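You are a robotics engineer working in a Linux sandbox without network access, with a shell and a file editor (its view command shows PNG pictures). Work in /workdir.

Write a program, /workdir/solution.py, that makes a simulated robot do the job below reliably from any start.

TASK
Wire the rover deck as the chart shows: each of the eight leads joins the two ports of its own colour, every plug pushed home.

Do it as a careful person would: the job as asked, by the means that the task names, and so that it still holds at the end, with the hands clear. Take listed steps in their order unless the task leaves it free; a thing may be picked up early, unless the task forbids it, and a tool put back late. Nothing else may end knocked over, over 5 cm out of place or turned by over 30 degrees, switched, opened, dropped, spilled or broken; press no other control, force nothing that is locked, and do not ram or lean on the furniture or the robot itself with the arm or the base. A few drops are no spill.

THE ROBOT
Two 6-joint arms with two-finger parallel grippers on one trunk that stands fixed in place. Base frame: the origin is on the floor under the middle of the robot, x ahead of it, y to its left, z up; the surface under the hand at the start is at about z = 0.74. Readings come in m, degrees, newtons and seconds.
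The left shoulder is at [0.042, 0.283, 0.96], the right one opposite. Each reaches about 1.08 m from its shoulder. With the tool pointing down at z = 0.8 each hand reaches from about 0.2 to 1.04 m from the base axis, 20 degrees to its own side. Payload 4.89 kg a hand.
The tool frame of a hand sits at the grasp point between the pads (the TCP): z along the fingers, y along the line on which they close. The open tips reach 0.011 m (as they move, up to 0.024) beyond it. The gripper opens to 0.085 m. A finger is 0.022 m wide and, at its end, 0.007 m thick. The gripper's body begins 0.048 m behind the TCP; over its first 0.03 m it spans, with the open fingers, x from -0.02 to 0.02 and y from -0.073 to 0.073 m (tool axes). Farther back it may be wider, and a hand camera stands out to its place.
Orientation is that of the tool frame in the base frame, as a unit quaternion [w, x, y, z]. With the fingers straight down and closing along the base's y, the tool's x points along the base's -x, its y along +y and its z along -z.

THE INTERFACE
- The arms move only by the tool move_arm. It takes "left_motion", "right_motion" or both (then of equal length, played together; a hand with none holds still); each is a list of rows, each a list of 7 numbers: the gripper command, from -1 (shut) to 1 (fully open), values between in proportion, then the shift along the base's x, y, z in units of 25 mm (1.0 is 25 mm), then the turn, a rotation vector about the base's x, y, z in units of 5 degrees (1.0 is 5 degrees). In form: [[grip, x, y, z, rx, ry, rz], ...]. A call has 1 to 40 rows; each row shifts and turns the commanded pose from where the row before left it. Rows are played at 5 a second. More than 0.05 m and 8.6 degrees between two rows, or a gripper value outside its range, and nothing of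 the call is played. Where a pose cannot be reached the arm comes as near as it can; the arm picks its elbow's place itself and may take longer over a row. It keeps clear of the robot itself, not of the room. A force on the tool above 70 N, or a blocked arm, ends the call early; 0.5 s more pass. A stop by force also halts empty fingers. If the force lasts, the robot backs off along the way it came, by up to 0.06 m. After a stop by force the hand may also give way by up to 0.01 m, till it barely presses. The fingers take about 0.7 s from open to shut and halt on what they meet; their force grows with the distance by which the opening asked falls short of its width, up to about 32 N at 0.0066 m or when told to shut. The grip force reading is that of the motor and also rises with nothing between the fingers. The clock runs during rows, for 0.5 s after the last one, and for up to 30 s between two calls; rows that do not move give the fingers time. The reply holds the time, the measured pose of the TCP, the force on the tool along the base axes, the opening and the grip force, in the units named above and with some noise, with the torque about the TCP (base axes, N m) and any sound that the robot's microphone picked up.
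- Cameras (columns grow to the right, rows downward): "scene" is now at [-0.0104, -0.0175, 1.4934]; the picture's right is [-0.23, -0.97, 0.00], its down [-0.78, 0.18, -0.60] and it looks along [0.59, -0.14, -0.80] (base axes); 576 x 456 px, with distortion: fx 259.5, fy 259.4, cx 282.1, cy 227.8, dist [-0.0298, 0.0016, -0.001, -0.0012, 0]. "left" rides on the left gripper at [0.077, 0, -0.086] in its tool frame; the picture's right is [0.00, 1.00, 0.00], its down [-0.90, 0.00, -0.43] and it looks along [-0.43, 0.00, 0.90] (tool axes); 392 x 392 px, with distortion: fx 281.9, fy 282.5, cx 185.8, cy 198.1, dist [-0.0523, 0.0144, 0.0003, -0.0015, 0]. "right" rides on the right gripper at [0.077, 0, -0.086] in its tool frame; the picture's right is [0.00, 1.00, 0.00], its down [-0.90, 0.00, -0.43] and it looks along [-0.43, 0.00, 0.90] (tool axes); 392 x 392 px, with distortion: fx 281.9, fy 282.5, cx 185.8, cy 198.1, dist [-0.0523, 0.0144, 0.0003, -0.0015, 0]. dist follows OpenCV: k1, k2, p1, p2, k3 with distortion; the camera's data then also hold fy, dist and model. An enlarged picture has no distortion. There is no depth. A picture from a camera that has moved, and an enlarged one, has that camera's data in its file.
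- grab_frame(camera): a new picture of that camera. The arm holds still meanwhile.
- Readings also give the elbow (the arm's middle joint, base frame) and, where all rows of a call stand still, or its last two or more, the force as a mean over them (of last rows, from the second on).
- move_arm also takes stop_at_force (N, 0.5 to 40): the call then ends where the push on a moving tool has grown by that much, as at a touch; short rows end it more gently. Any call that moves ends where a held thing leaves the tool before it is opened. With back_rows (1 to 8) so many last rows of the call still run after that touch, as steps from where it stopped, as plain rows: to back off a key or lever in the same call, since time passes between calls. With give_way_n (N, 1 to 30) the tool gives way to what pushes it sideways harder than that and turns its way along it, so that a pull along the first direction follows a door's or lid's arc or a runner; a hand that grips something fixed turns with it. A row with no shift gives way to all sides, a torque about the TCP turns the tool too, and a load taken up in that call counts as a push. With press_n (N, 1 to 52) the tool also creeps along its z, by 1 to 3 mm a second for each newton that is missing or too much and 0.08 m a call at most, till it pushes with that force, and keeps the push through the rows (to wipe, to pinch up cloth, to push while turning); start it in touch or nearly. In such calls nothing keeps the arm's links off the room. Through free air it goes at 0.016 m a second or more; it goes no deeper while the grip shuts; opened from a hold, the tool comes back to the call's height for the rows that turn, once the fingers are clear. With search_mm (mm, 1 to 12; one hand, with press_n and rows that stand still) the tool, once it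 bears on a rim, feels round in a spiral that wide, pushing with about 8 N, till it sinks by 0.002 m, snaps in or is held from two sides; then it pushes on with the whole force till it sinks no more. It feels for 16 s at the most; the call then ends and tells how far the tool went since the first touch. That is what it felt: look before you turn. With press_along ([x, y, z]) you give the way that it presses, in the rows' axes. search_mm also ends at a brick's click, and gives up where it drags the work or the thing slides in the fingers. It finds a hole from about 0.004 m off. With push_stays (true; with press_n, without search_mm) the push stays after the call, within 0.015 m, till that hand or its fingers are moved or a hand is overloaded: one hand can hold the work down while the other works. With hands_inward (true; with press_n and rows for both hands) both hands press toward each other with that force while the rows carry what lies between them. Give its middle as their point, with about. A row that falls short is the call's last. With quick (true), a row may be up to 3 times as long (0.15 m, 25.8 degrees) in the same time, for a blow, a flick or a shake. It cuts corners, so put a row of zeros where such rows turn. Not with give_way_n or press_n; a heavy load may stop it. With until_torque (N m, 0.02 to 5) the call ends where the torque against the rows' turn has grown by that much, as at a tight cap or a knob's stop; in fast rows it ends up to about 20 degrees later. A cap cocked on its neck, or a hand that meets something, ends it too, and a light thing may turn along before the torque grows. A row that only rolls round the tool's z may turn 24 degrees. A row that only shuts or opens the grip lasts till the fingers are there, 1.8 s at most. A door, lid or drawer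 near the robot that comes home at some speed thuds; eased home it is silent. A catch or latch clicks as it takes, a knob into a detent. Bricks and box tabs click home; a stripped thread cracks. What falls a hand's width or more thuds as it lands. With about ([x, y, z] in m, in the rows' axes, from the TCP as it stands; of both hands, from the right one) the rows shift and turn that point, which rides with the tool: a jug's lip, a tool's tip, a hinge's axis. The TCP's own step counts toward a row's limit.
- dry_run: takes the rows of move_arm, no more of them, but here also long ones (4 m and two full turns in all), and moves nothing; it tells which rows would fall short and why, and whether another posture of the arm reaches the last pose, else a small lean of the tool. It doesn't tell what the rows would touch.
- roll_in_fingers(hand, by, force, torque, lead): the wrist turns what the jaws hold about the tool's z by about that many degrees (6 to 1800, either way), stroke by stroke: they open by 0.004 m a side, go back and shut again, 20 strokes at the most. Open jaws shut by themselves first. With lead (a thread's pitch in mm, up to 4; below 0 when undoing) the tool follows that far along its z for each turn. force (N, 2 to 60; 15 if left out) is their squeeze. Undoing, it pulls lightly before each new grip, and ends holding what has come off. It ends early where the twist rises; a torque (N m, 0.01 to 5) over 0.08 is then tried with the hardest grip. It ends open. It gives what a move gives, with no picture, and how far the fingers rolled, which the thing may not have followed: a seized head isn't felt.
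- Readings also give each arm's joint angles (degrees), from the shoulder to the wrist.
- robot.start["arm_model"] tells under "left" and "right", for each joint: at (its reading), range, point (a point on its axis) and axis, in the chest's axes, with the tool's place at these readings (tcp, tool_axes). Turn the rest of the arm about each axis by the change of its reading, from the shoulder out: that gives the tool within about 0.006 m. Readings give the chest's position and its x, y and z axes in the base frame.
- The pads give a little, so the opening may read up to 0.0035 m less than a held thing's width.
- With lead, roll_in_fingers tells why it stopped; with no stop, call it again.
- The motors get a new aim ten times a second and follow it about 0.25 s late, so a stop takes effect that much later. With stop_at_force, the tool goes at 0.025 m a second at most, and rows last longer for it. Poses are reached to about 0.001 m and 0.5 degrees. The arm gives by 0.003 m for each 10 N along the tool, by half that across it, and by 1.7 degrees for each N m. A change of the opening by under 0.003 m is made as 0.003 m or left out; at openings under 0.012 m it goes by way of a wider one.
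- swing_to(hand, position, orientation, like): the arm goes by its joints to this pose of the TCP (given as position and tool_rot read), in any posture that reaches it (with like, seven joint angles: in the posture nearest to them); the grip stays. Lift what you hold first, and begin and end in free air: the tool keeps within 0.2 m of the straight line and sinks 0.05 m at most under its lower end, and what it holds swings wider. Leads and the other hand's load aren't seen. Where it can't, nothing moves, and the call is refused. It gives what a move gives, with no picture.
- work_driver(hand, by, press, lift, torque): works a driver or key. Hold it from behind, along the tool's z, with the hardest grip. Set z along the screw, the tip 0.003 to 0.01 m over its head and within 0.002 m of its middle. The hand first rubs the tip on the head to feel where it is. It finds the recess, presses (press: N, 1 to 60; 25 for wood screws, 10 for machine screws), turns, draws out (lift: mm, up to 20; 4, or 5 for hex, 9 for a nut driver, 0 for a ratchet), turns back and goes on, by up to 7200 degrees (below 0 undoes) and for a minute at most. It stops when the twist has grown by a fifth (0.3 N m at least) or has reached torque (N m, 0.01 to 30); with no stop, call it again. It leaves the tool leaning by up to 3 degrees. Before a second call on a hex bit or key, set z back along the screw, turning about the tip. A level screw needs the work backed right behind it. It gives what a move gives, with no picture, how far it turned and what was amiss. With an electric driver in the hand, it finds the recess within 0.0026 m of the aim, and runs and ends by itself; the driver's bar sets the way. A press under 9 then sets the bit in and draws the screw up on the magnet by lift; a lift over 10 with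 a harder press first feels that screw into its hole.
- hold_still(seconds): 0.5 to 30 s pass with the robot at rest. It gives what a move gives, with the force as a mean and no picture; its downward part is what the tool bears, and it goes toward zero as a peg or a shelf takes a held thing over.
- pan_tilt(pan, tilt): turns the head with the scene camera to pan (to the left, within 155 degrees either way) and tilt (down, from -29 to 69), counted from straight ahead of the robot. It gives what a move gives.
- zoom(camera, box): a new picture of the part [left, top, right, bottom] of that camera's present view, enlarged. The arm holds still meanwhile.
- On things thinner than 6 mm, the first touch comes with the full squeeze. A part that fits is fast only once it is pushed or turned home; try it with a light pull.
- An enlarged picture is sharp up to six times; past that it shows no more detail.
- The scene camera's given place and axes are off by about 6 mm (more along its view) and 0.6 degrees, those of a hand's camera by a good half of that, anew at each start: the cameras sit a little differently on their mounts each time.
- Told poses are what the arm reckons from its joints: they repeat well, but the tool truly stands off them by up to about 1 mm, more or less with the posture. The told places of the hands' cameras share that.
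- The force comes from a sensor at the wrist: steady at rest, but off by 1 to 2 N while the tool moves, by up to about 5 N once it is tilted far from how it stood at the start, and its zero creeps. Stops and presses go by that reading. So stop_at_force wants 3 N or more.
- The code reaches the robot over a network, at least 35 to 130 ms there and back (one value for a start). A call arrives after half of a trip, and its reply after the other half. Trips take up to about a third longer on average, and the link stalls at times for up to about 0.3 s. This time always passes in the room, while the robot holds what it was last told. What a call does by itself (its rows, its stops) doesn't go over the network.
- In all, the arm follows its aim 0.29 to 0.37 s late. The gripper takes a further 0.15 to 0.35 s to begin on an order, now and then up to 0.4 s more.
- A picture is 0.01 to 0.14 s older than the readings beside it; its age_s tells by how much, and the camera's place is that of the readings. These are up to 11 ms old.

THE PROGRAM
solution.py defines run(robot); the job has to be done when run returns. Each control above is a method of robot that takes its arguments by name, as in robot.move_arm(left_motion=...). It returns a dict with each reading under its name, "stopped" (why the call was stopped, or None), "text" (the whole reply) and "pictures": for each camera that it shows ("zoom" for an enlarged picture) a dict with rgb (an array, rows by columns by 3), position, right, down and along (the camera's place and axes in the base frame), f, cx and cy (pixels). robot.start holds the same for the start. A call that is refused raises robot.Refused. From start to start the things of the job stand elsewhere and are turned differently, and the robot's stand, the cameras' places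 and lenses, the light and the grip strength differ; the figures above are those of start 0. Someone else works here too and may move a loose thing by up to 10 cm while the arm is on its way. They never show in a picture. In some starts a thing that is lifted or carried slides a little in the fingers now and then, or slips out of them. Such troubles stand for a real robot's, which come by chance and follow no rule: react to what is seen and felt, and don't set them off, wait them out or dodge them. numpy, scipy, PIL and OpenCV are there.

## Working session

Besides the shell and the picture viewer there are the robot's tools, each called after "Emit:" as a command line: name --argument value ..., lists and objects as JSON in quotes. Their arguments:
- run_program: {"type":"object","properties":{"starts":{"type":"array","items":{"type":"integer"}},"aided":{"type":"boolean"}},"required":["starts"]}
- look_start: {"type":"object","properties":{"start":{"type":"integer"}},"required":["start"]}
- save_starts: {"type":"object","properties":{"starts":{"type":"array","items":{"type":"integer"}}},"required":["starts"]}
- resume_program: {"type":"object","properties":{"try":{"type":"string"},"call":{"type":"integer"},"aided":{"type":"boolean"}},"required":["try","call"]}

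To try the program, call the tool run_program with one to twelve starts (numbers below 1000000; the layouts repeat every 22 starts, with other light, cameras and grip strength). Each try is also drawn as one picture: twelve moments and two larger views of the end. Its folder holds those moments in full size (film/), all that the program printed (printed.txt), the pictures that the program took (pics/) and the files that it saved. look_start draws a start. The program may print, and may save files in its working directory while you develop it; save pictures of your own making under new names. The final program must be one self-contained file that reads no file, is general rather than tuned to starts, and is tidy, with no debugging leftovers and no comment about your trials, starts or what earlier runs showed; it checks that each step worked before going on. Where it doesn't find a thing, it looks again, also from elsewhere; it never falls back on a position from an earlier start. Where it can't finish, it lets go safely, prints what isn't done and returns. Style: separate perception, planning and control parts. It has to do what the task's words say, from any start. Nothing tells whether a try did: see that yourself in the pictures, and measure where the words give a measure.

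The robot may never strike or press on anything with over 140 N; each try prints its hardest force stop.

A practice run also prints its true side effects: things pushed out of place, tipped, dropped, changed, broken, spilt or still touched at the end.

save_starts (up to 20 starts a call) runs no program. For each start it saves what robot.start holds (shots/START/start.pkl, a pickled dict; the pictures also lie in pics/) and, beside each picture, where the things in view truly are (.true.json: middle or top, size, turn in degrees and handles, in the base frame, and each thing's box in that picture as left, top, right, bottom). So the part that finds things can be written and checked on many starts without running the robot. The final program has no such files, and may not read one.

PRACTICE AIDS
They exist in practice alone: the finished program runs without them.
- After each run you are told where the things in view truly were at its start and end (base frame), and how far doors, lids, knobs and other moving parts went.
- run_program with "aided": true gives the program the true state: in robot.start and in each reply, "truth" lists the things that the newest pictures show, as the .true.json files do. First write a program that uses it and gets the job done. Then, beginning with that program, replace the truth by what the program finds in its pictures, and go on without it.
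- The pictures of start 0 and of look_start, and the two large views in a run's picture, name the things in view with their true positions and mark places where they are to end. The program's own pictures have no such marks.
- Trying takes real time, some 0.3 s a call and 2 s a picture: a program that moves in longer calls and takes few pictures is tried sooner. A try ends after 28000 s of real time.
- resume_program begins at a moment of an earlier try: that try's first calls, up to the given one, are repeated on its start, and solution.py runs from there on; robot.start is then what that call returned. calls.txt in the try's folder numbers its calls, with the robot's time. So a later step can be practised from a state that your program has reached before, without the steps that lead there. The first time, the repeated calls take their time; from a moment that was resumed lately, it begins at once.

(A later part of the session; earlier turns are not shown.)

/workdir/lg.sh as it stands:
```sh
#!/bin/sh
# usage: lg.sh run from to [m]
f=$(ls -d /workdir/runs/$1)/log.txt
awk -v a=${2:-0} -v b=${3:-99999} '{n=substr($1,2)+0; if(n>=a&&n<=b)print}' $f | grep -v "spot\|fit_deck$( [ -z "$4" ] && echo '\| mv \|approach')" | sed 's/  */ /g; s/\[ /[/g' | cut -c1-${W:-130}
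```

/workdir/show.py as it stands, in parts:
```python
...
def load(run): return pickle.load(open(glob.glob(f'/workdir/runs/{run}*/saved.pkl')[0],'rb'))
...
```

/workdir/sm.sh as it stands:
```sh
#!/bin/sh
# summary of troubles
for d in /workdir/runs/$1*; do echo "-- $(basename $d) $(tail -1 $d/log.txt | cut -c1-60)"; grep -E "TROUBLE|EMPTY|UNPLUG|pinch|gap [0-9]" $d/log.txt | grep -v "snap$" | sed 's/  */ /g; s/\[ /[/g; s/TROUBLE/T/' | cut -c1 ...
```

```bash
cd /workdir; ./sm.sh 021 9 | cut -c1-80; W=150 ./lg.sh 021_start4414 15 150 | head -50
```

```text
-- 021_start1029 [484] real time 1211.004 cpu 93.085
[184] pinch c(0.0,20.5) a-90 r180 27 [-1.0, 0.0, 0.0] [0. 100. 0.]
[211] gap 26 [-4.8 0.32 6.04] 2 
[214] gap 30 [-1.3 0.8 3.7] 2 
[413] pinch c(-25.0,18.7) a90 r-0 12 [2.0, 0.0, 0.0] [-35. 60.62 0. ]
[452] pinch c(0.0,18.0) a75 r-1 22 [-71.0, 0.0, 0.0] None
-- 021_start11009 [538] real time 1292.809 cpu 102.771
[53] T yellow the lead slipped out of the fingers
[83] UNPLUG ('yellow', 0)
[249] pinch c(-25.0,23.0) a-90 r-170 17 [2.0, 0.0, -10.0] None
[467] pinch c(-9.0,18.6) a90 r-0 22 [4.0, 0.0, 0.0] [-18.12 67.61 0. ]
[506] pinch c(0.0,18.0) a74 r-2 22 [-74.0, 0.0, 0.0] None
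-- 021_start22011 [584] real time 1392.477 cpu 112.539
[196] pinch c(0.0,23.4) a90 r-10 24 [-7.0, 0.0, -10.0] [-35. 60.62 0. ]
[303] EMPTY white 1
[442] pinch c(0.0,18.0) a73 r-0 22 [-74.0, 0.0, 0.0] None
[532] UNPLUG ('white', 0)
[568] gap 26 [0.59 1.41 1.64] 1 
[571] gap 30 [1.03 0.78 1.51] 1 
-- 021_start2204 [530] real time 1311.825 cpu 102.63
[190] pinch c(-9.0,20.2) a90 r-0 27 [-13.0, 0.0, 0.0] [-25. 43.3 0. ]
[259] pinch c(-48.0,18.7) a-90 r180 14 [-13.0, 0.0, 0.0] [-60.62 -35. 0. ]
[305] pinch c(0.0,18.0) a76 r17 24 [65.0, 0.0, 0.0] None
[453] pinch c(-0.0,21.7) a90 r10 23 [3.0, 0.0, 10.0] [18.12 67.61 0. ]
[498] pinch c(0.0,18.0) a72 r-2 22 [-67.0, 0.0, 0.0] None
-- 021_start33019 [526] real time 1295.756 cpu 100.415
[137] pinch c(0.0,22.2) a90 r10 23 [2.0, 0.0, 10.0] [-35.36 -35.36 0. ]
[273] pinch c(-9.0,19.0) a90 r-0 22 [-11.0, 0.0, 0.0] [-0. -50. 0.]
[448] pinch c(9.0,19.0) a-90 r180 18 [6.0, 0.0, 0.0] [12.94 48.3 0. ]
[494] pinch c(0.0,18.0) a80 r-1 22 [-74.0, 0.0, 0.0] None
-- 021_start3308 [493] real time 1212.362 cpu 95.091
[184] pinch c(0.0,23.7) a90 r-10 21 [-3.0, -0.0, -10.0] [-35. 60.62 0. ]
[253] pinch c(-25.0,19.2) a90 r-0 16 [-1.0, 0.0, 0.0] [-35. -60.62 0. ]
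[422] pinch c(0.0,18.8) a90 r-0 22 [-2.0, 0.0, 0.0] [12.94 48.3 0. ]
[461] pinch c(0.0,18.0) a76 r1 22 [-72.0, 0.0, 0.0] None
-- 021_start4414 [806] real time 1739.357 cpu 143.178
[60] T yellow the fingers did not shut on what they were to take
[78] T yellow the fingers did not shut on what they were to take
[96] T yellow the fingers did not shut on what they were to take
[114] T yellow the fingers did not shut on what they were to take
[132] T yellow the fingers did not shut on what they were to take
[150] T yellow the fingers did not shut on what they were to take
[187] gap 26 [-8.2 0.59 -2.15] 3 
[190] gap 30 [-1.54 0.75 -3.28] 1 
[196] T purple the plug sits badly in the fingers
-- 021_start5502 [480] real time 1270.281 cpu 91.876
[137] pinch c(-59.9,19.1) a-90 r180 14 [-20.0, 0.0, 0.0] None
[261] pinch c(0.0,19.1) a90 r-0 22 [5.0, 0.0, 0.0] [-0. -50. 0.]
[448] pinch c(0.0,18.0) a79 r-2 22 [-74.0, 0.0, 0.0] None
-- 021_start6601 [515] real time 1276.991 cpu 98.992
[143] pinch c(0.0,18.5) a-82 r-177 23 [6.0, 0.0, 0.0] None
[179] pinch c(0.0,18.7) a-90 r180 22 [5.0, 0.0, 0.0] None
[315] pinch c(-9.0,18.7) a90 r-0 22 [4.0, 0.0, 0.0] [-0. -50. 0.]
-- 021_start7710 [562] real time 1429.718 cpu 107.989
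[143] pinch c(0.0,19.1) a-90 r180 22 [-6.0, 0.0, 0.0] [-67.61 18.12 0. ]
[177] pinch c(0.0,19.1) a-90 r180 22 [-2.0, 0.0, 0.0] None
[206] gap 26 [0.95 -0.23 8.08] 2 
[209] gap 30 [1.19 -0.19 8.02] 2 
[261] pinch c(-25.0,20.6) a90 r-0 18 [-6.0, 0.0, 0.0] [-25. 43.3 0. ]
[330] pinch c(-18.0,19.1) a90 r-0 22 [-3.0, 0.0, 0.0] [-0. -70. 0.]
[426] gap 26 [-5.33 3.79 3.97] 1 
[514] gap 26 [-0.26 0.68 2.65] 1 
[530] pinch c(0.0,18.0) a76 r-1 22 [-74.0, 0.0, 0.0] None
-- 021_start8806 [490] real time 1229.304 cpu 94.063
[131] pinch c(0.0,19.1) a90 r-0 22 [-3.0, 0.0, 0.0] [-12.94 -48.3 0. ]
[164] gap 26 [1.7 -0.34 6.99] 2 
[167] gap 30 [2.07 -0.33 6.25] 2 
[419] pinch c(-25.0,18.6) a90 r-0 16 [2.0, 0.0, 0.0] [0. 70. 0.]
[458] pinch c(0.0,18.0) a76 r-1 22 [-73.0, 0.0, 0.0] None
-- 021_start9903 [554] real time 1460.435 cpu 98.218
[89] gap 26 [-6.3 0.46 1.18] 2 
[92] gap 30 [1.62 0.34 -3.78] 1 
[98] T purple the plug sits badly in the fingers
[145] gap 26 [-0.98 0.03 2.36] 2 
[202] gap 26 [-5.08 1.11 9.02] 1 
[205] gap 30 [2.09 1.17 6.42] 1 
[220] gap 26 [1.85 2.07 5.39] 2 
[255] gap 26 [-0.84 -0.71 1.53] 2 
[258] gap 30 [0.72 -0.21 -1.51] 1 
[15] ==== PLUG yellow [0, 1] 21.6
[25] located yellow [-72.4 240.7 6. ] yaw 180 pitch -0 roll -1 0.915
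[25] grasp 6.725 ('c(-2.7,24.7) a50 r0', 17, [-1.0, 40.0, 0.0]) cable 9
[31] located yellow [175.5 238.8 5.3] yaw -0 pitch 0 roll 0 0.93
[31] grasp 3.539 ('c(-2.7,24.7) a50 r0', 24, [-181.0, 40.0, 0.0]) cable 9
[39] measured c(-2.7,24.7) a50 r0 -> c(-2.9,25.8) a50 r0 [52.01 54.91]
[39] insertion 2.597 cable 90 lean -105
[43] gap 26 [-0.07 0.46 -0.11] 1 snap
[45] ==== PLUG yellow [1] 92.8
[55] located yellow [130.8 231.7 11.1] yaw 117 pitch 16 roll 28 0.892
[55] grasp 9.607 ('c(-2.2,22.0) a40 r-30', 27, [-65.0, 34.0, -3.0]) cable 9
[60] TROUBLE yellow the fingers did not shut on what they were to take
[63] ==== PLUG yellow [1] 121.1
[73] located yellow [130.8 232.3 11.8] yaw 114 pitch 19 roll 30 0.915
[73] grasp 8.711 ('c(-2.9,21.6) a35 r-30', 27, [-65.0, 36.0, 0.0]) cable 9
[78] TROUBLE yellow the fingers did not shut on what they were to take
[81] ==== PLUG yellow [1] 149.6
[91] located yellow [131.2 232.4 10.5] yaw 115 pitch 17 roll 30 0.919
[91] grasp 9.05 ('c(-5.6,23.4) a35 r-30', 27, [-66.0, 38.0, -0.0]) cable 9
[96] TROUBLE yellow the fingers did not shut on what they were to take
[99] ==== PLUG yellow [1] 178.0
[109] located yellow [131.3 232.7 12.4] yaw 113 pitch 19 roll -61 0.919
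[109] grasp 8.713 ('c(-2.9,21.6) a35 r60', 27, [-68.0, 36.0, -1.0]) cable 9
[114] TROUBLE yellow the fingers did not shut on what they were to take
[117] ==== PLUG yellow [1] 206.7
[127] located yellow [131.9 232.8 10.9] yaw 113 pitch 18 roll 29 0.902
[127] grasp 8.728 ('c(-2.9,21.6) a35 r-30', 27, [-68.0, 37.0, -1.0]) cable 9
[132] TROUBLE yellow the fingers did not shut on what they were to take
[135] ==== PLUG yellow [1] 235.2
[145] located yellow [132.1 233.3 11.7] yaw 112 pitch 19 roll -60 0.917
[145] grasp 8.708 ('c(-2.9,21.6) a35 r60', 27, [-68.0, 36.0, -0.0]) cable 9
[150] TROUBLE yellow the fingers did not shut on what they were to take
```

```bash
cd /workdir && cat > ends.py <<'E'
import pickle,glob,cv2,numpy as np,sys
ims=[]
for r in sys.argv[1:]:
    d=pickle.load(open(f'/workdir/runs/{r}/saved.pkl','rb'))
    k=[k for k in d if 'end' in k][-1]
    im=d[k]['rgb'][...,::-1]; h=im.shape[0]
    ims.append(cv2.resize(im[int(.1*h):int(.8*h),int(.1*h):int(.9*h)],(640,560)))
while len(ims)%2: ims.append(ims[0]*0)
cv2.imwrite('/workdir/tmp/m.png',np.vstack([np.hstack(ims[i:i+2]) for i in range(0,len(ims),2)]))
E
python3 ends.py 021_start4414 021_start9903 021_start22011 021_start7710
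```

```text
(no output)
```

View /workdir/tmp/m.png

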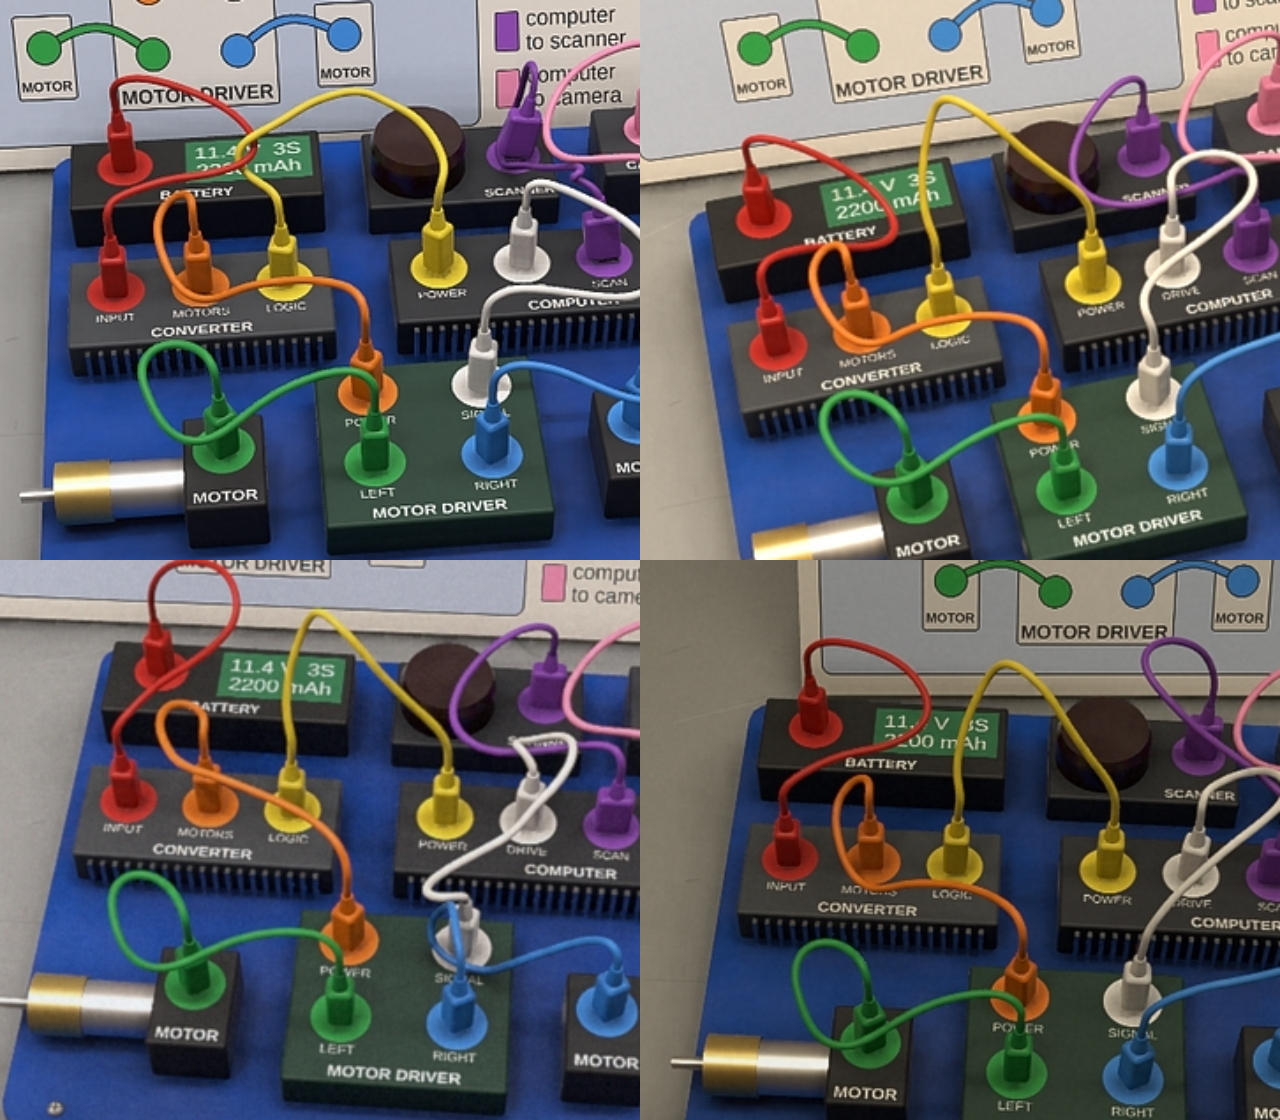

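```bash
cd /workdir && W=150 ./lg.sh 021_start4414 150 810 | grep -v "located\|grasp [0-9]\|insertion [0-9]" | grep -v "PLUG \(white\|pink\|blue\|orange\|red\|green\)" | cut -c1-110 | head -90; python3 - <<'E'
import pickle,cv2,numpy as np
d=pickle.load(open('/workdir/runs/021_start4414/saved.pkl','rb'))
ks=[k for k in d if 'end' in k]; print(ks)
ims=[]
for k in [ks[0],ks[1],ks[2],ks[-1]]:
    im=d[k]['rgb'][...,::-1]; h=im.shape[0]
    ims.append(cv2.resize(im[int(.13*h):int(.5*h),int(.6*h):int(.97*h)],(400,400),interpolation=cv2.INTER_CUBIC))
cv2.imwrite('/workdir/tmp/m.png',np.hstack(ims))
E
```

```text
[150] TROUBLE yellow the fingers did not shut on what they were to take
[160] ==== PLUG purple [0, 1] 281.3
[176] grasp inf None cable 8
[183] measured c(-6.0,26.9) a45 r0 -> c(-6.3,29.1) a45 r0 [58.88 35.14]
[187] gap 26 [-8.2 0.59 -2.15] 3 
[190] gap 30 [-1.54 0.75 -3.28] 1 
[196] measured c(-6.3,29.1) a45 r0 -> c(-12.4,27.4) a48 r0 [61.09 48.1 ]
[196] insertion inf cable 270 lean None
[196] TROUBLE purple the plug sits badly in the fingers
[196] put_down
[200] ==== PLUG purple [0, 1] 383.6
[210] grasp inf None cable 1
[223] measured c(-2.5,25.9) a55 r90 -> c(-2.5,25.9) a58 r90 [57.17 44.4 ]
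[227] gap 26 [-0.1 1.17 1.43] 1 snap
[229] ==== PLUG purple [1] 455.6
[281] cover 100+ 0 100+ 0 0 0 0 0 25 0 0 0 0 0 0 0
[281] UNPLUG ('purple', 0)
[289] measured c(-2.5,25.9) a58 r90 -> c(-3.6,27.6) a58 r90 [53.56 40.05]
[293] gap 26 [-0.18 1.25 1.19] 1 snap
[295] ==== PLUG purple [1] 567.5
[305] grasp -4.726 ('c(-2.9,21.6) a35 r-90', 17, [33.0, -34.0, -20.0]) cable 6
[312] measured c(-2.9,21.6) a35 r-90 -> c(-3.8,21.0) a35 r-90 [54.49 41.57]
[315] gap 26 [0.1 -0.08 1.12] 0 snap
[319] cover 100+ 0 100+ 0+ 0 0 0 0 23 0 0 0 0 0 0 0
[319] EMPTY purple 1
[319] ==== PLUG purple [1] 618.9
[333] grasp inf None cable 4
[333] pinch c(6.6,24.1) a47 r-27 22 [53.0, 0.0, 10.0] None
[337] put_down
[351] grasp -5.051 ('c(-2.9,21.6) a35 r90', 21, [74.0, 29.0, 11.0]) cable 8
[358] measured c(-2.9,21.6) a35 r90 -> c(-3.2,20.2) a35 r90 [54.02 32.52]
[361] gap 26 [-0.32 -0.49 3.26] 3 snap
[365] cover 100+ 0 100+ 100+ 0 0 0 0 22 0 0 0 0 0 0 0
[381] grasp inf None cable 9
[394] measured c(-3.7,24.5) a45 r0 -> c(-3.7,24.5) a48 r0 [23.79 14.91]
[398] gap 26 [0.29 1.34 4.5 ] 1 
[401] gap 30 [0.19 1.36 3.15] 1 
[407] measured c(-3.7,24.5) a48 r0 -> c(-3.1,23.7) a45 r0 [28.75 14.45]
[411] gap 26 [0.36 1.31 0.6 ] 1 snap
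[436] measured c(-2.2,22.0) a40 r0 -> c(-1.1,20.4) a40 r0 [30.8 13.6]
[439] gap 26 [-0.41 0.71 1.28] 2 snap
[443] cover 100+ 0 70+ 100+ 100+ 100+ 0 0 22 0 0 0 0 0 0 0
[453] grasp inf None cable 9
[459] grasp inf None cable 9
[459] pinch c(-25.0,20.8) a90 r-0 22 [-10.0, 0.0, 0.0] [-25. 43.3 0. ]
[482] measured c(-4.7,25.6) a45 r0 -> c(-3.9,26.2) a45 r0 [43.66 34.15]
[486] gap 26 [-0.03 0.7 1.02] 1 snap
[498] grasp -9.456 ('c(0.2,22.0) a55 r90', 21, [78.0, 35.0, 2.0]) cable 6
[505] measured c(0.2,22.0) a55 r90 -> c(1.0,22.6) a55 r90 [47.44 39.65]
[508] gap 26 [-0.32 0.47 0.49] 1 snap
[512] cover 100+ 0 67+ 100+ 100+ 100+ 100+ 100+ 22 0 0 0 0 0 0 0
[535] measured c(-6.0,26.9) a45 r0 -> c(-6.2,28.0) a45 r0 [53.52 53.88]
[539] gap 26 [0.25 0.55 0.65] 2 snap
[558] measured c(-6.0,26.9) a45 r0 -> c(-6.2,28.0) a48 r0 [34.87 51.73]
[561] gap 26 [-0.15 0.98 0.36] 1 snap
[565] cover 100+ 0 68+ 100+ 100+ 100+ 100+ 100+ 100+ 100+ 0 0 0 0 0 0
[582] measured c(-3.7,24.5) a45 r0 -> c(-4.1,24.2) a45 r0 [50.8 41.87]
[586] gap 26 [-0.76 0.23 0.67] 2 snap
[605] measured c(-5.6,23.4) a35 r0 -> c(-7.2,24.7) a38 r0 [46.26 48.62]
[608] gap 26 [0.41 0.27 0.73] 1 snap
[612] cover 69+ 0 66+ 100+ 100+ 100+ 100+ 100+ 100+ 100+ 100+ 100+ 0 0 0 0
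[629] measured c(-2.7,24.7) a50 r0 -> c(-3.3,25.5) a50 r0 [50.29 39.24]
[633] gap 26 [0.21 0.29 0.23] 1 snap
[652] measured c(-1.7,24.7) a55 r0 -> c(-2.9,26.3) a55 r0 [48.93 47.38]
[655] gap 26 [-0.1 0.01 0.26] 1 snap
[659] cover 69+ 0 66+ 100+ 100+ 100+ 100+ 100+ 100+ 100+ 100+ 100+ 100+ 100+ 0 0
[669] grasp inf None cable 9
[675] grasp inf None cable 3
[675] pinch c(-25.0,18.7) a90 r-0 16 [-1.0, 0.0, 0.0] [-35. 60.62 0. ]
[698] measured c(-3.7,24.5) a45 r0 -> c(-3.9,25.6) a45 r0 [47.19 52.67]
[702] gap 26 [-0.14 0.58 -0.31] 1 snap
[714] pinch c(0.0,18.0) a75 r-0 22 [-74.0, 0.0, 0.0] None
[718] put_down
[739] measured c(-2.9,21.6) a35 r0 -> c(-3.6,22.3) a38 r0 [33.79 32.69]
[742] gap 26 [0.71 0.19 0.01] 1 snap
[746] cover 69+ 0 66+ 100+ 100+ 100+ 100+ 100+ 100+ 100+ 100+ 69+ 100+ 100+ 100+ 100+
[746] ==== PLUG yellow [1] 1500.6
[756] pinch c(0.0,18.0) a63 r-2 22 [-84.0, 0.0, 0.0] None
[760] put_down
[774] pinch c(0.0,18.0) a58 r-7 23 [-37.0, 0.0, 0.0] None
[778] put_down
[799] measured c(-5.6,23.4) a35 r-90 -> c(-7.8,25.4) a41 r-90 [48.35 27.04]
[802] gap 26 [0.1 0.64 0.05] 1 snap
[806] cover 69+ 100+ 66+ 100+ 100+ 100+ 100+ 100+ 100+ 100+ 100+ 69+ 100+ 100+ 100+ 100+
[806] real time 1739.357 cpu 143.178
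['281_end', '319_end', '365_end', '443_end', '512_end', '565_end', '612_end', '659_end', '746_end', '806_end']
```

View /workdir/tmp/m.png

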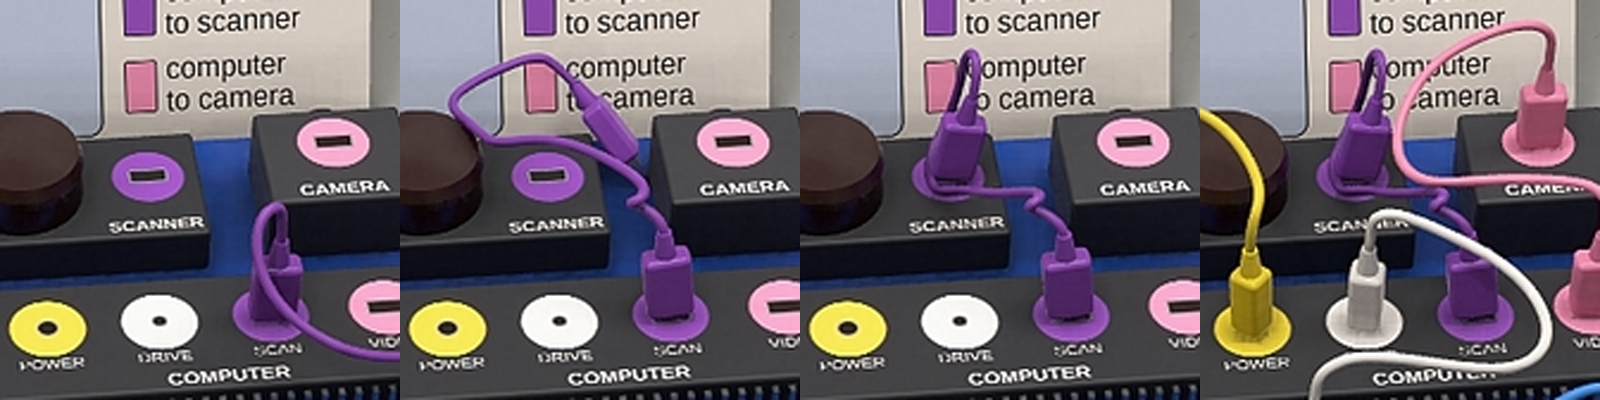

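```bash
cd /workdir && python3 gaps.py 021; grep -A4 "^\[5[5]\] grasp\|^\[73\] grasp" runs/021_start4414/log.txt | grep " mv " | cut -c1-110; W=150 ./lg.sh 021_start4414 229 281 | cut -c1-100; W=170 ./lg.sh 021_start4414 305 319 m; W=170 ./lg.sh 021_start4414 358 365 m
```

```text
measured True flat False 152 ok 143 [ 0.1 -0.1  1. ] [1.1 0.4 1.3] max ok along 1.6 -2.2
measured True flat True 54 ok 49 [-0.1 -0.2  0.8] [1.9 0.5 1.2] max ok along 1.1 -3.9
1029 [211] pink0 True 4.8 -0.2 6.04 False 32:False c(-6.1,28.3) a45 r0 -> c(-7.9,28.3) a39 r0 [46.34 39.62]
22011 [568] white1 True -1.5 0.2 1.64 False 32:False c(-8.5,26.4) a38 r0 -> c(-9.1,27.2) a38 r0 [43.3  29.93]
4414 [187] purple0 True 8.2 -0.6 -2.15 False 32:False c(-6.3,29.1) a45 r0 -> c(-12.4,27.4) a48 r0 [61.09 48.1 ]
4414 [398] white0 True 1.4 0.1 4.5 False 32:False c(-3.7,24.5) a48 r0 -> c(-3.1,23.7) a45 r0 [28.75 14.45]
7710 [206] white0 True -1.0 0.2 8.08 False 32:False c(-2.8,23.0) a41 r0 -> c(-3.4,23.8) a50 r0 [ 0.81 23.45]
7710 [426] orange1 True 6.5 -0.6 3.97 False 32:True
7710 [514] green0 True -0.1 -0.7 2.65 False 32:True
8806 [164] white0 True -1.7 0.3 6.99 False 32:False c(-4.1,24.2) a42 r0 -> c(-4.1,24.2) a45 r0 [13.99 24.12]
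9903 [89] purple0 True 6.3 -0.5 1.18 False 32:False c(-5.2,27.8) a45 r0 -> c(-10.9,24.6) a51 r0 [38.69 42.63]
9903 [145] purple1 True -0.0 -1.0 2.36 False 32:True
9903 [202] white1 True 5.2 0.2 9.02 False 32:False c(-11.9,32.4) a28 r0 -> c(-13.2,36.5) a25 r0 [14.36 -6.55]
9903 [220] white1 True -2.8 -0.2 5.39 False 32:True
9903 [255] pink0 True 0.8 0.7 1.53 False 32:False c(-6.2,27.4) a50 r0 -> c(-10.0,25.8) a53 r0 [41.63 39.95]
9903 [452] red0 True 4.0 -0.3 3.93 False 32:True
[56]    mv l 108.8 15 [707.8 147.1 800.7] [-65.  34.  -3.] F [ 1.6 -1.3  0.1] w 27.3   
[57]    mv l 111.0 7 [708.1 148.2 770.1] [-65.  34.  -3.] F [ 0.4 -1.8  0.7] w 27.3 s  
[58]    mv l 112.7 2 [708.1 148.2 770.2] [-65.  34.  -3.] F [ 0.8 -1.5  1.1] w 16.7   
[59]    mv l 114.3 2 [708.1 148.2 770.2] [-65.  34.  -3.] F [ 0.6 -1.6  0.7] w 27.3   
[74]    mv l 137.4 17 [706.1 147.4 801.2] [-65.  36.   0.] F [ 2.2 -1.8  0.1] w 27.5   
[75]    mv l 139.6 7 [705.9 147.2 771.5] [-65.  36.   0.] F [ 1.1 -1.5  1.1] w 27.5 s  
[76]    mv l 141.2 2 [705.9 147.1 771.5] [-65.  36.   0.] F [ 1.3 -1.3  1.2] w 16.7   
[77]    mv l 142.7 2 [705.9 147.1 771.5] [-65.  36.   0.] F [ 1.2 -1.4  1.4] w 27.3   
[229] ==== PLUG purple [1] 455.6
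[239] located purple [73.5 -174.1 -1.1] yaw 122 pitch 64 roll -33 0.304
[245] located purple [75.9 -177.2 3. ] yaw 130 pitch 69 roll -58 0.299
[251] located purple [72.9 -175.5 -1.8] yaw 128 pitch 66 roll -56 0.244
[261] located purple [77.1 -103.4 73.7] yaw 71 pitch -6 roll -90 0.194
[267] located purple [68.1 -168.9 7.7] yaw 131 pitch 18 roll 3 0.248
[273] located purple [100.2 -89.2 101.4] yaw 90 pitch 66 roll 9 0.158
[279] located purple [78.2 -85.6 89.4] yaw 76 pitch -31 roll -72 0.086
[281] cover 100+ 0 100+ 0 0 0 0 0 25 0 0 0 0 0 0 0
[281] UNPLUG ('purple', 0)
[305] located purple [116.8 -209.8 20.9] yaw -66 pitch 73 roll -3 0.863
[305] grasp -4.726 ('c(-2.9,21.6) a35 r-90', 17, [33.0, -34.0, -20.0]) cable 6
[306] mv r 586.4 17 [652.5 -285.6 798.6] [33. -34. -20.] F [-1.2 -1.6 -0.1] w 16.5 
[307] mv r 588.6 7 [671.7 -286.5 775.3] [33. -34. -20.] F [-1. -1.1 -0.2] w 16.5 s 
[308] mv r 590.3 2 [671.8 -286.6 775.3] [33. -34. -20.] F [-1. -1.3 -0.3] w 9.9 
[309] mv r 592.1 5 [670.5 -270.1 880.8] [33. -34. -20.] F [-0.8 -1.7 -0.9] w 9.9 
[310] mv r 596.0 15 [739.2 -261.9 892.9] [75. -0. 35.] F [1.2 0.6 -1.3] w 9.9 
[312] measured c(-2.9,21.6) a35 r-90 -> c(-3.8,21.0) a35 r-90 [54.49 41.57]
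[312] insertion 3.146 cable -157 lean 90
[313] mv r 603.3 27 [758.1 -120.9 879.8] [-90. -35. 0.] F [0.5 -2.4 -1.1] w 9.9 
[314] mv r 605.5 7 [758.7 -120.3 833.9] [-90. -35. -0.] F [0.4 -2.5 -0.2] w 9.9 
[315] mv r 609.8 2 [758.7 -120.1 820.7] [-90. -35. 0.] F [-0.6 -1.4 0.4] w 9.9 ppas [[0.0, 0.0004, -0.0078], 'snap'] row 2 (right hand): it sank and bears again, or is he
[315] gap 26 [0.1 -0.08 1.12] 0 snap
[316] mv r 611.4 2 [759.1 -120.8 820.6] [-90. -35. 0.] F [0.3 -2.5 0.7] w 17.2 
[317] mv r 613.6 7 [759. -86.5 930.6] [-90. -17. 0.] F [1. -0.7 -0.7] w 18.0 ['pop'] 
[318] mv r 618.9 23 [279.5 -740.9 1120. ] [-0. -0. -0.] F [0.3 -0.3 -0.9] w 84.7 
[319] cover 100+ 0 100+ 0+ 0 0 0 0 23 0 0 0 0 0 0 0
[319] EMPTY purple 1
[319] ==== PLUG purple [1] 618.9
[358] measured c(-2.9,21.6) a35 r90 -> c(-3.2,20.2) a35 r90 [54.02 32.52]
[358] insertion 2.437 cable -157 lean 90
[359] mv r 691.1 27 [759.1 -121. 879.8] [-90. -35. 0.] F [1.1 -0.8 -0.2] w 9.9 
[360] mv r 693.2 7 [758.1 -121.2 833.2] [-90. -35. 0.] F [0.9 -1.5 -0.5] w 9.9 
[361] mv r 705.3 2 [758. -122.2 823.2] [-91. -33. 1.] F [-1.1 -2. 2.8] w 9.9 ppas [[-0.0004, -0.0009, -0.0044], 'snap'] row 2 (right hand): it sank and bears again, or is
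[361] gap 26 [-0.32 -0.49 3.26] 3 snap
[362] mv r 707.3 2 [757.6 -122.2 823.2] [-91. -33. 1.] F [0.8 -1.2 -0.2] w 17.6 
[363] mv r 709.4 7 [757.2 -90.8 934.6] [-90. -16. 1.] F [0.5 -1.5 -1.1] w 18.0 
[364] mv r 714.6 22 [279.5 -740.2 1119.8] [-0. 0. 0.] F [-0.3 -0.4 -1.4] w 84.7 
[365] cover 100+ 0 100+ 100+ 0 0 0 0 22 0 0 0 0 0 0 0
[365] ==== PLUG white [0, 1] 714.6
```

```bash
cd /workdir && W=150 ./lg.sh 021_start11009 38 96 m | grep -v "w 8[45]\|approach" | cut -c1-130;  W=150 ./lg.sh 021_start22011 299 584 | grep "cover\|EMPTY\|UNPLUG\|white\|gap 30" | cut -c1-110
```

```text
[38] mv l 71.8 7 [629.2 22.4 925. ] [90. -23. 0.] F [-0.1 0. -0.6] w 20.0 
[38] ==== PLUG yellow [1] 71.8
[48] located yellow [125.9 237.3 13.6] yaw 111 pitch 36 roll 33 0.908
[48] grasp 4.712 ('c(-2.9,21.6) a35 r-15', 26, [-53.0, 17.0, 15.0]) cable 9
[49] mv l 88.2 16 [637.9 252.1 803.6] [-54. 17. 15.] F [-0.3 -0.3 -0.1] w 26.5 
[50] mv l 90.5 8 [646.2 256.6 775.2] [-54. 16. 15.] F [0. -0.5 0. ] w 26.5 s 
[51] mv l 92.1 2 [646.2 256.6 775.4] [-54. 17. 15.] F [0.1 -0.1 0.6] w 15.1 
[52] mv l 94.2 7 [636.9 178.3 886.1] [-53. 17. 15.] F [-0.1 0.2 -1.2] w 15.1 
[53] mv l 95.3 12 [648.7 178.4 888.7] [-58. 13. 4.] F [-0.1 -0.3 -1.1] w 0.0 ['thud'] row 3 (left hand): the held thing left the t
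[53] TROUBLE yellow the lead slipped out of the fingers
[54] mv l 96.8 2 [648.3 178.8 889.5] [-58. 13. 4.] F [0.1 -0.7 -0.6] w 8.1 
[55] mv l 98.8 7 [651.5 164.8 1007.2] [-58. 7. 4.] F [0.3 0. -0.2] w 8.1 
[55] ==== PLUG yellow [1] 98.8
[65] located yellow [4.7 152.5 15.1] yaw 73 pitch 31 roll 24 0.296
[71] located yellow [0.2 161.1 22. ] yaw 91 pitch 1 roll -11 0.321
[81] located yellow [249.6 7.4 13.9] yaw -45 pitch 37 roll 49 0.925
[81] grasp inf None cable 0
[83] cover 100+ 0 0 0 0 0 4 4 24 0 0 0 0 0 0 4
[83] UNPLUG ('yellow', 0)
[84] mv l 136.4 24 [629.2 44.7 842.3] [90. -45. -0.] F [0.1 -1.2 -1.3] w 20.5 
[85] mv l 138.5 7 [629. 66.1 822. ] [90. -45. -0.] F [0.3 -1.1 -1.4] w 20.5 s 
[86] mv l 139.9 2 [629. 66.1 821.9] [90. -45. 0.] F [0. -1.1 -1.7] w 11.9 
[87] mv l 141.8 6 [629.3 66.3 850.8] [90. -45. 0.] F [-0.2 -0.4 -2.1] w 11.9 ['pop'] 
[88] mv l 145.7 16 [629.5 255.5 1024.6] [90. -45. -0.] F [0.5 -1.5 -1.2] w 11.9 
[89] mv l 149.3 14 [656.7 225.4 1029.6] [105. 0. 35.] F [1.2 0.1 0.5] w 11.9 
[91] measured c(-3.5,23.4) a45 r0 -> c(-3.3,22.3) a42 r0 [23.72 38.98]
[91] insertion 2.538 cable 105 lean -75
[92] mv l 153.4 11 [581.8 261.1 977.8] [104. -12. -0.] F [-0.2 0.5 -0.5] w 11.9 
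[93] mv l 158.9 24 [628.9 85.6 858.7] [105. -12. -1.] F [-0.4 0.2 -0.4] w 11.9 
[94] mv l 161.4 9 [633.4 67.9 835.6] [105. -42. 0.] F [0.5 -1.4 -1.1] w 11.9 
[95] mv l 165.8 2 [633.7 67.5 822.3] [105. -43. 0.] F [0.4 -2. 1.2] w 11.9 ppas [[-0.0001, -0.0005, -0.0072], 'snap'] row 2 (left 
[95] gap 26 [-0.04 -0.6 0.78] 1 thudsnap
[96] mv l 167.3 2 [633.7 67.5 822.2] [105. -43. 0.] F [0.7 -1.3 -0.7] w 20.0 
[303] cover 100+ 90+ 100+ 100+ 100+ 9+ 100+ 100+ 100+ 100+ 0 0 0 0 0 13
[303] EMPTY white 1
[356] cover 69+ 87+ 100+ 100+ 100+ 7 100+ 100+ 100+ 100+ 100+ 100+ 0 0 0 15
[403] cover 69+ 85+ 100+ 100+ 100+ 6 100+ 100+ 100+ 100+ 100+ 100+ 100+ 100+ 0 13
[474] cover 69+ 84+ 100+ 100+ 100+ 6 100+ 100+ 100+ 100+ 100+ 100+ 100+ 100+ 100+ 100+
[474] ==== PLUG white [1] 627.5
[484] located white [-4.3 -122.9 51.4] yaw 86 pitch 7 roll -39 0.389
[490] located white [-4.7 -121.8 50. ] yaw 85 pitch -34 roll -38 0.372
[496] located white [-6.5 -128.8 56.8] yaw -87 pitch -5 roll 27 0.401
[502] located white [-3.2 -122.2 50.5] yaw 95 pitch -0 roll -32 0.376
[512] located white [280.6 97.2 4.4] yaw -35 pitch 55 roll -52 0.136
[518] located white None 0.0
[524] located white [-6. -123.2 57.6] yaw 91 pitch -6 roll 34 0.41
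[530] located white [-6.5 -123.2 55.6] yaw 90 pitch -1 roll -28 0.457
[532] cover 69+ 92+ 100+ 100+ 100+ 0 100+ 100+ 100+ 100+ 100+ 100+ 100+ 100+ 100+ 100+
[532] UNPLUG ('white', 0)
[548] cover 69+ 100+ 100+ 100+ 100+ 0 100+ 100+ 100+ 100+ 100+ 100+ 100+ 100+ 100+ 100+
[548] ==== PLUG white [1] 1093.3
[558] located white [119.2 -193.9 12. ] yaw 174 pitch 29 roll 36 0.814
[571] gap 30 [1.03 0.78 1.51] 1 
[584] cover 69+ 100+ 100+ 100+ 100+ 69+ 100+ 100+ 100+ 100+ 100+ 100+ 100+ 100+ 100+ 100+
```

```bash
cd /workdir && python3 - <<'E'
import pickle,cv2,numpy as np
d=pickle.load(open('/workdir/runs/021_start22011/saved.pkl','rb'))
ims=[]
for k in ['303_end','532_end','548_end']:
    im=d[k]['rgb'][...,::-1]; h=im.shape[0]
    ims.append(cv2.resize(im[int(.3*h):int(.8*h),int(.45*h):int(.95*h)],(420,420),interpolation=cv2.INTER_CUBIC))
d=pickle.load(open('/workdir/runs/021_start4414/saved.pkl','rb'))
ks=[k for k in d if 229<int(k[:3])<240]; print(ks)
for k in [ks[0],ks[2],'281_end']:
    ims.append(cv2.resize(d[k]['rgb'][...,::-1],(420,420),interpolation=cv2.INTER_AREA))
cv2.imwrite('/workdir/tmp/m.png',np.vstack([np.hstack(ims[:3]),np.hstack(ims[3:])]))
E
W=150 ./lg.sh 021_start22011 532 584 m | grep -v "w 8[45]\|approach" | cut -c1-120 | head -24
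```

```text
['233_wide0', '233_wide1', '239_close0', '239_close1', '239_close2']
[532] cover 69+ 92+ 100+ 100+ 100+ 0 100+ 100+ 100+ 100+ 100+ 100+ 100+ 100+ 100+ 100+
[532] UNPLUG ('white', 0)
[533] mv r 1046.8 23 [486.3 -29.5 847.1] [-1. -45. 0.] F [1.2 1.4 1.7] w 20.0 
[534] mv r 1049.0 8 [506.1 -30.1 826.7] [0. -45. -1.] F [-2.5 1.2 3.1] w 20.4 s 
[535] mv r 1050.7 2 [505.9 -29.7 826.6] [0. -45. -1.] F [-5.4 0.8 4.1] w 12.0 
[536] mv r 1052.6 6 [509.4 -31. 854.6] [-1. -45. 1.] F [1.3 1.2 0.3] w 12.0 ['pop'] 
[537] mv r 1056.7 17 [506.3 -226.4 1027.3] [-0. -45. -0.] F [1.5 1. 0. ] w 12.4 ['pop'] 
[538] mv r 1062.3 24 [555.4 -177.4 1031.1] [-105. -0. -35.] F [-1.5 0. -0.9] w 12.4 
[540] measured c(-3.1,26.2) a45 r0 -> c(-4.5,28.9) a42 r0 [20.02 36.63]
[540] insertion 15.638 cable 255 lean 165
[541] mv r 1069.7 25 [448.5 -223.1 968.4] [-52. -50. 49.] F [2.3 0.7 1. ] w 12.0 
[542] mv r 1075.2 24 [498.2 -38.5 868.3] [-53. -50. 50.] F [2.2 0.3 0.8] w 12.0 
[543] mv r 1080.1 21 [507.1 -24.6 845.9] [-15. -42. -0.] F [1.1 0.7 1. ] w 12.0 
[544] mv r 1084.7 2 [506.9 -23.5 827.6] [-15. -44. -0.] F [0.3 2. 2.1] w 12.0 ppas [[-0.001, 0.0013, -0.0103], 'snap'] r
[544] gap 26 [0.96 0.51 0.46] 2 popsnap
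[545] mv r 1086.2 2 [507. -23.5 827.7] [-16. -44. -0.] F [1. 1.4 1.2] w 20.0 
[546] mv r 1088.2 7 [467.7 -12.7 933.1] [-15. -22. -0.] F [1. 0.9 -0.3] w 20.0 
[548] cover 69+ 100+ 100+ 100+ 100+ 0 100+ 100+ 100+ 100+ 100+ 100+ 100+ 100+ 100+ 100+
[548] ==== PLUG white [1] 1093.3
[558] located white [119.2 -193.9 12. ] yaw 174 pitch 29 roll 36 0.814
[558] grasp 13.261 ('c(-8.3,25.3) a35 r0', 20, [24.0, 18.0, 32.0]) cable 0
[559] mv r 1110.5 11 [546.1 -198.1 801.4] [24. 18. 32.] F [-0.4 -0.2 -1. ] w 20.0 
[560] mv r 1112.8 8 [543.2 -183.2 775.2] [24. 18. 32.] F [-0.6 0. -0.7] w 20.0 s 
[561] mv r 1114.5 2 [543.6 -183.1 776.3] [24. 18. 32.] F [-0.8 0. 2. ] w 12.4 
```

View /workdir/tmp/m.png

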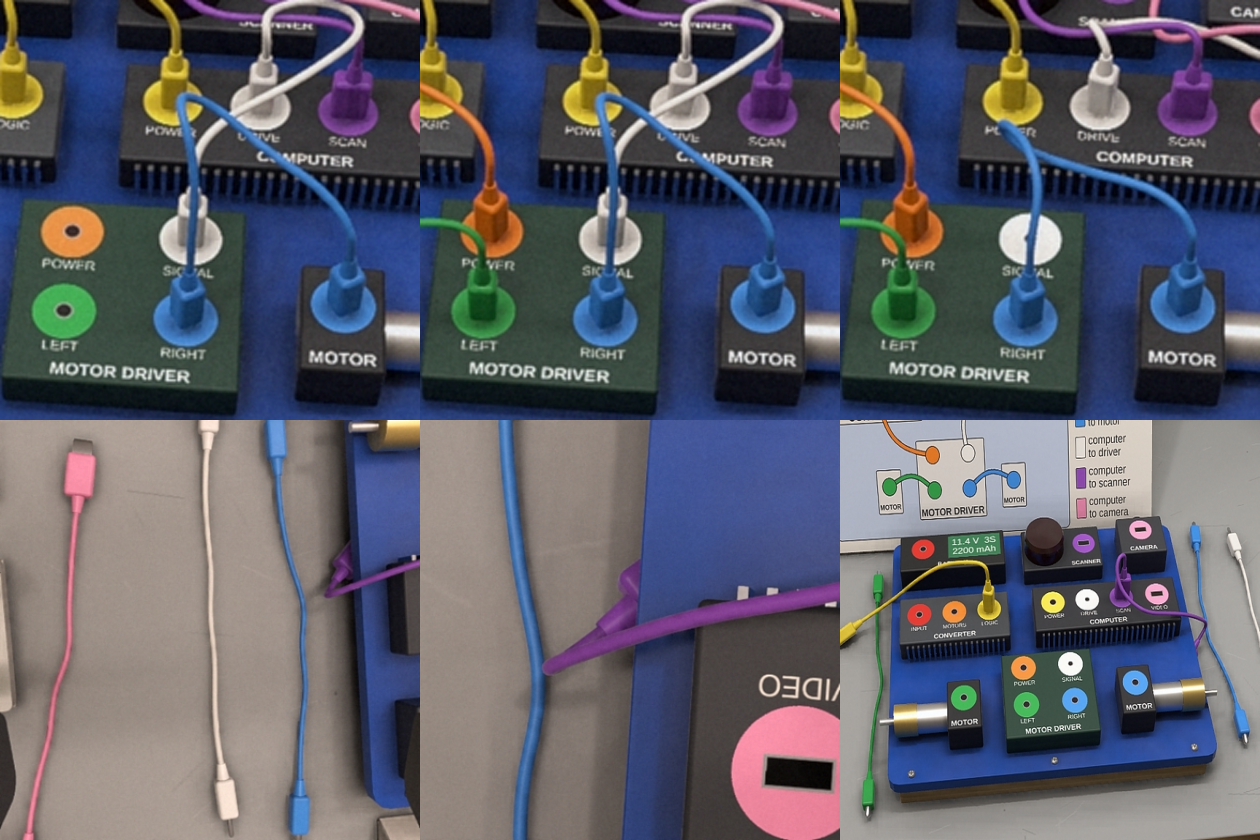

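```bash
cd /workdir && for s in "1029 210 214" "4414 186 191" "9903 88 93" "9903 201 205" "9903 254 259" "9903 451 455" "7710 425 429" "7710 205 209" "8806 163 167"; do set -- $s; echo "-- $1"; W=220 ./lg.sh 021_start$1 $2 $3 m | grep " mv " | sed 's/row . ([a-z]* hand): //' | cut -c1-190; done; grep -h " ppas " runs/02[01]*/log.txt | sed 's/.*hand): //' | sort | uniq -c
```

```text
-- 1029
[210] mv r 418.7 19 [454.3 -262.6 839.4] [-0. -45. -0.] F [1.1 -1.7 0.5] w 16.8 
[211] mv r 431.9 2 [449.1 -261.7 829.8] [0. -47. -1.] F [-1.1 -2.3 2. ] w 16.8 ppas [[-0.0048, 0.0008, -0.0048]] it sank and bears again, or is held from two sides
[213] mv r 433.0 2 [452.8 -261.7 832. ] [-0. -45. -0.] F [-5.7 0. 2.5] w 16.8 
[214] mv r 435.1 7 [452.8 -261.2 827.8] [-0. -47. -0.] F [-4.4 -0.9 28. ] w 16.8 ppa 
-- 4414
[186] mv r 337.4 22 [653.2 -169.5 839.4] [-0. -45. -0.] F [-1.6 -0.9 0.9] w 17.6 
[187] mv r 353.0 2 [644.7 -168.7 821.5] [-0. -48. 0.] F [-0.7 -1.4 3.6] w 16.7 ppas [[-0.0081, 0.0008, -0.0127]] it sank and bears again, or is held from two sides
[189] mv r 354.5 3 [652.3 -168.7 824.9] [0. -45. 0.] F [-6.9 -1. 5.3] w 16.7 
[190] mv r 356.7 7 [651.8 -168.6 821.1] [0. -46. 0.] F [-8.8 -2.9 31.1] w 16.7 ppa 
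[191] mv r 358.0 3 [652.1 -168.6 821.3] [0. -45. 0.] F [-7.1 -1.6 11.8] w 16.7 
-- 9903
[88] mv r 182.7 23 [555.7 -219. 839.3] [-0. -45. 0.] F [-2.6 1.7 0. ] w 17.1 
[89] mv r 200.6 2 [549.2 -217.6 826.1] [-2. -45. -1.] F [-8.2 -0.9 9.9] w 17.1 ppas [[-0.0066, 0.0015, -0.0053]] 
[91] mv r 201.7 2 [556.2 -218.6 826.5] [-0. -45. 0.] F [-8.2 0.8 7.1] w 17.1 
[92] mv r 203.8 7 [556.8 -218.7 820.7] [-0. -46. 0.] F [-6.8 -1.1 29.2] w 17.1 ppa 
[93] mv r 204.9 2 [557.2 -218.8 821. ] [-1. -45. 0.] F [-6.1 0.1 10.1] w 17.1 
-- 9903
[201] mv r 432.5 6 [480.4 -144.4 848.9] [-15. -28. -0.] F [-1.9 1.1 -0.1] w 11.9 
[202] mv r 450.4 2 [475.2 -142.6 838.9] [-15. -28. -1.] F [-1.7 -2.8 7.9] w 11.9 ppas [[-0.0053, 0.0019, -0.0004]] 
[204] mv r 451.5 2 [479.1 -142.2 838.8] [-15. -28. -0.] F [-3.5 0.7 5.9] w 11.9 
[205] mv r 453.6 7 [482.1 -142.5 836. ] [-16. -29. -0.] F [1.5 -4.6 27.2] w 11.9 ppa 
-- 9903
[254] mv r 557.3 18 [553.5 -261.5 835.5] [0. -50. -0.] F [-1.9 2.4 -0.4] w 17.7 
[255] mv r 575.0 2 [552.7 -260.5 823.2] [-3. -50. 0.] F [-8.2 2.8 8.3] w 17.1 ppas [[-0.0008, 0.0009, -0.0058]] 
[257] mv r 575.9 1 [553. -261.2 823.3] [-0. -50. -0.] F [-7.4 1.8 6.5] w 17.1 
[258] mv r 578.0 7 [554.1 -261.2 819.9] [-0. -51. -0.] F [-5. 2.4 28.6] w 17.1 ppa 
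[259] mv r 579.1 2 [554.4 -261.2 820.2] [-0. -51. -0.] F [-5. 2.6 11.2] w 17.1 
-- 9903
[451] mv l 999.9 25 [558.4 16. 836.3] [0. -50. 0.] F [1.5 -0.9 -1.1] w 11.9 
[452] mv l 1015.8 2 [554.4 16. 825.2] [0. -51. -0.] F [1.7 0.1 -0.7] w 11.9 ppas [[-0.0033, 0.0004, -0.0042]] it sank and bears again, or is held from two sides
[454] mv l 1016.9 2 [556. 15.6 826. ] [-0. -50. 0.] F [-5.7 0.3 -1.9] w 11.9 
[455] mv l 1019.0 7 [557.5 15.4 820.2] [1. -52. -0.] F [-2.5 4. 28.6] w 11.9 ppa ['snap'] 
-- 7710
[425] mv l 896.9 7 [438.7 10.4 842.9] [-30. -53. 0.] F [-2.7 0.8 0.3] w 12.4 
[426] mv l 914.7 2 [432.8 14.2 832.5] [-30. -54. 1.] F [0.4 5.6 8.6] w 12.0 ppas [[-0.0057, 0.0034, -0.0042]] 
[428] mv l 916.0 2 [435.4 11.6 833.4] [-30. -52. 0.] F [-9.3 9.4 10.6] w 12.0 
[429] mv l 918.1 7 [436.7 11. 827.6] [-30. -54. 0.] F [-6.2 9.2 25.2] w 12.0 ppa ['snap'] 
-- 7710
[205] mv r 420.4 27 [512.8 -79.3 843.6] [0. -41. -0.] F [0.3 -0.8 -0.5] w 12.0 
[206] mv r 423.9 2 [513.1 -78.8 831.9] [-0. -43. 0.] F [-0.4 -1.6 0.1] w 12.0 ppas [[-0.0002, 0.0003, -0.0061]] it sank and bears again, or is held from two sides
[208] mv r 425.0 1 [514.4 -78.7 832.2] [-0. -41. 0.] F [2.4 -0.1 -3.9] w 12.0 
[209] mv r 427.2 7 [513.4 -78.7 831.9] [-0. -43. 0.] F [0.5 -3.7 30.9] w 12.0 ppa 
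-- 8806
[163] mv r 341.4 23 [509.3 -129.4 842.7] [-1. -42. 0.] F [0.8 0.4 0.4] w 12.0 
[164] mv r 347.9 2 [511.1 -129.2 830.5] [-0. -44. 0.] F [0.9 0.1 0.8] w 12.0 ppas [[0.0021, 0.0, -0.0087]] it sank and bears again, or is held from two sides
[166] mv r 348.9 1 [512.4 -128.8 831. ] [-0. -43. 0.] F [6.7 -0.8 -2.5] w 12.0 
[167] mv r 351.0 7 [511.5 -129.1 829.8] [-0. -44. 0.] F [1.3 -2.9 29.2] w 12.0 ppa 
      1 [111]    mv r 230.4 2 [ 556.  -117.8  830.7] [ -1. -45.  -1.] F [ 0.4 -7.1  7.6] w 16.8 ppas [[-0.0014, 0.0011, -0.0058]] 
      1 [202]    mv r 450.4 2 [ 475.2 -142.6  838.9] [-15. -28.  -1.] F [-1.7 -2.8  7.9] w 11.9 ppas [[-0.0053, 0.0019, -0.0004]] 
      1 [255]    mv r 575.0 2 [ 552.7 -260.5  823.2] [ -3. -50.   0.] F [-8.2  2.8  8.3] w 17.1 ppas [[-0.0008, 0.0009, -0.0058]] 
      1 [426]    mv l 914.7 2 [432.8  14.2 832.5] [-30. -54.   1.] F [0.4 5.6 8.6] w 12.0 ppas [[-0.0057, 0.0034, -0.0042]] 
      1 [89]    mv r 200.1 2 [ 553.2 -220.1  827.6] [ -0. -45.   1.] F [-0.2 10.6  6.2] w 17.3 ppas [[-0.0049, -0.0017, -0.0049]] 
      1 [89]    mv r 200.6 2 [ 549.2 -217.6  826.1] [ -2. -45.  -1.] F [-8.2 -0.9  9.9] w 17.1 ppas [[-0.0066, 0.0015, -0.0053]] 
    376 it sank and bears again, or is held from two sides
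```

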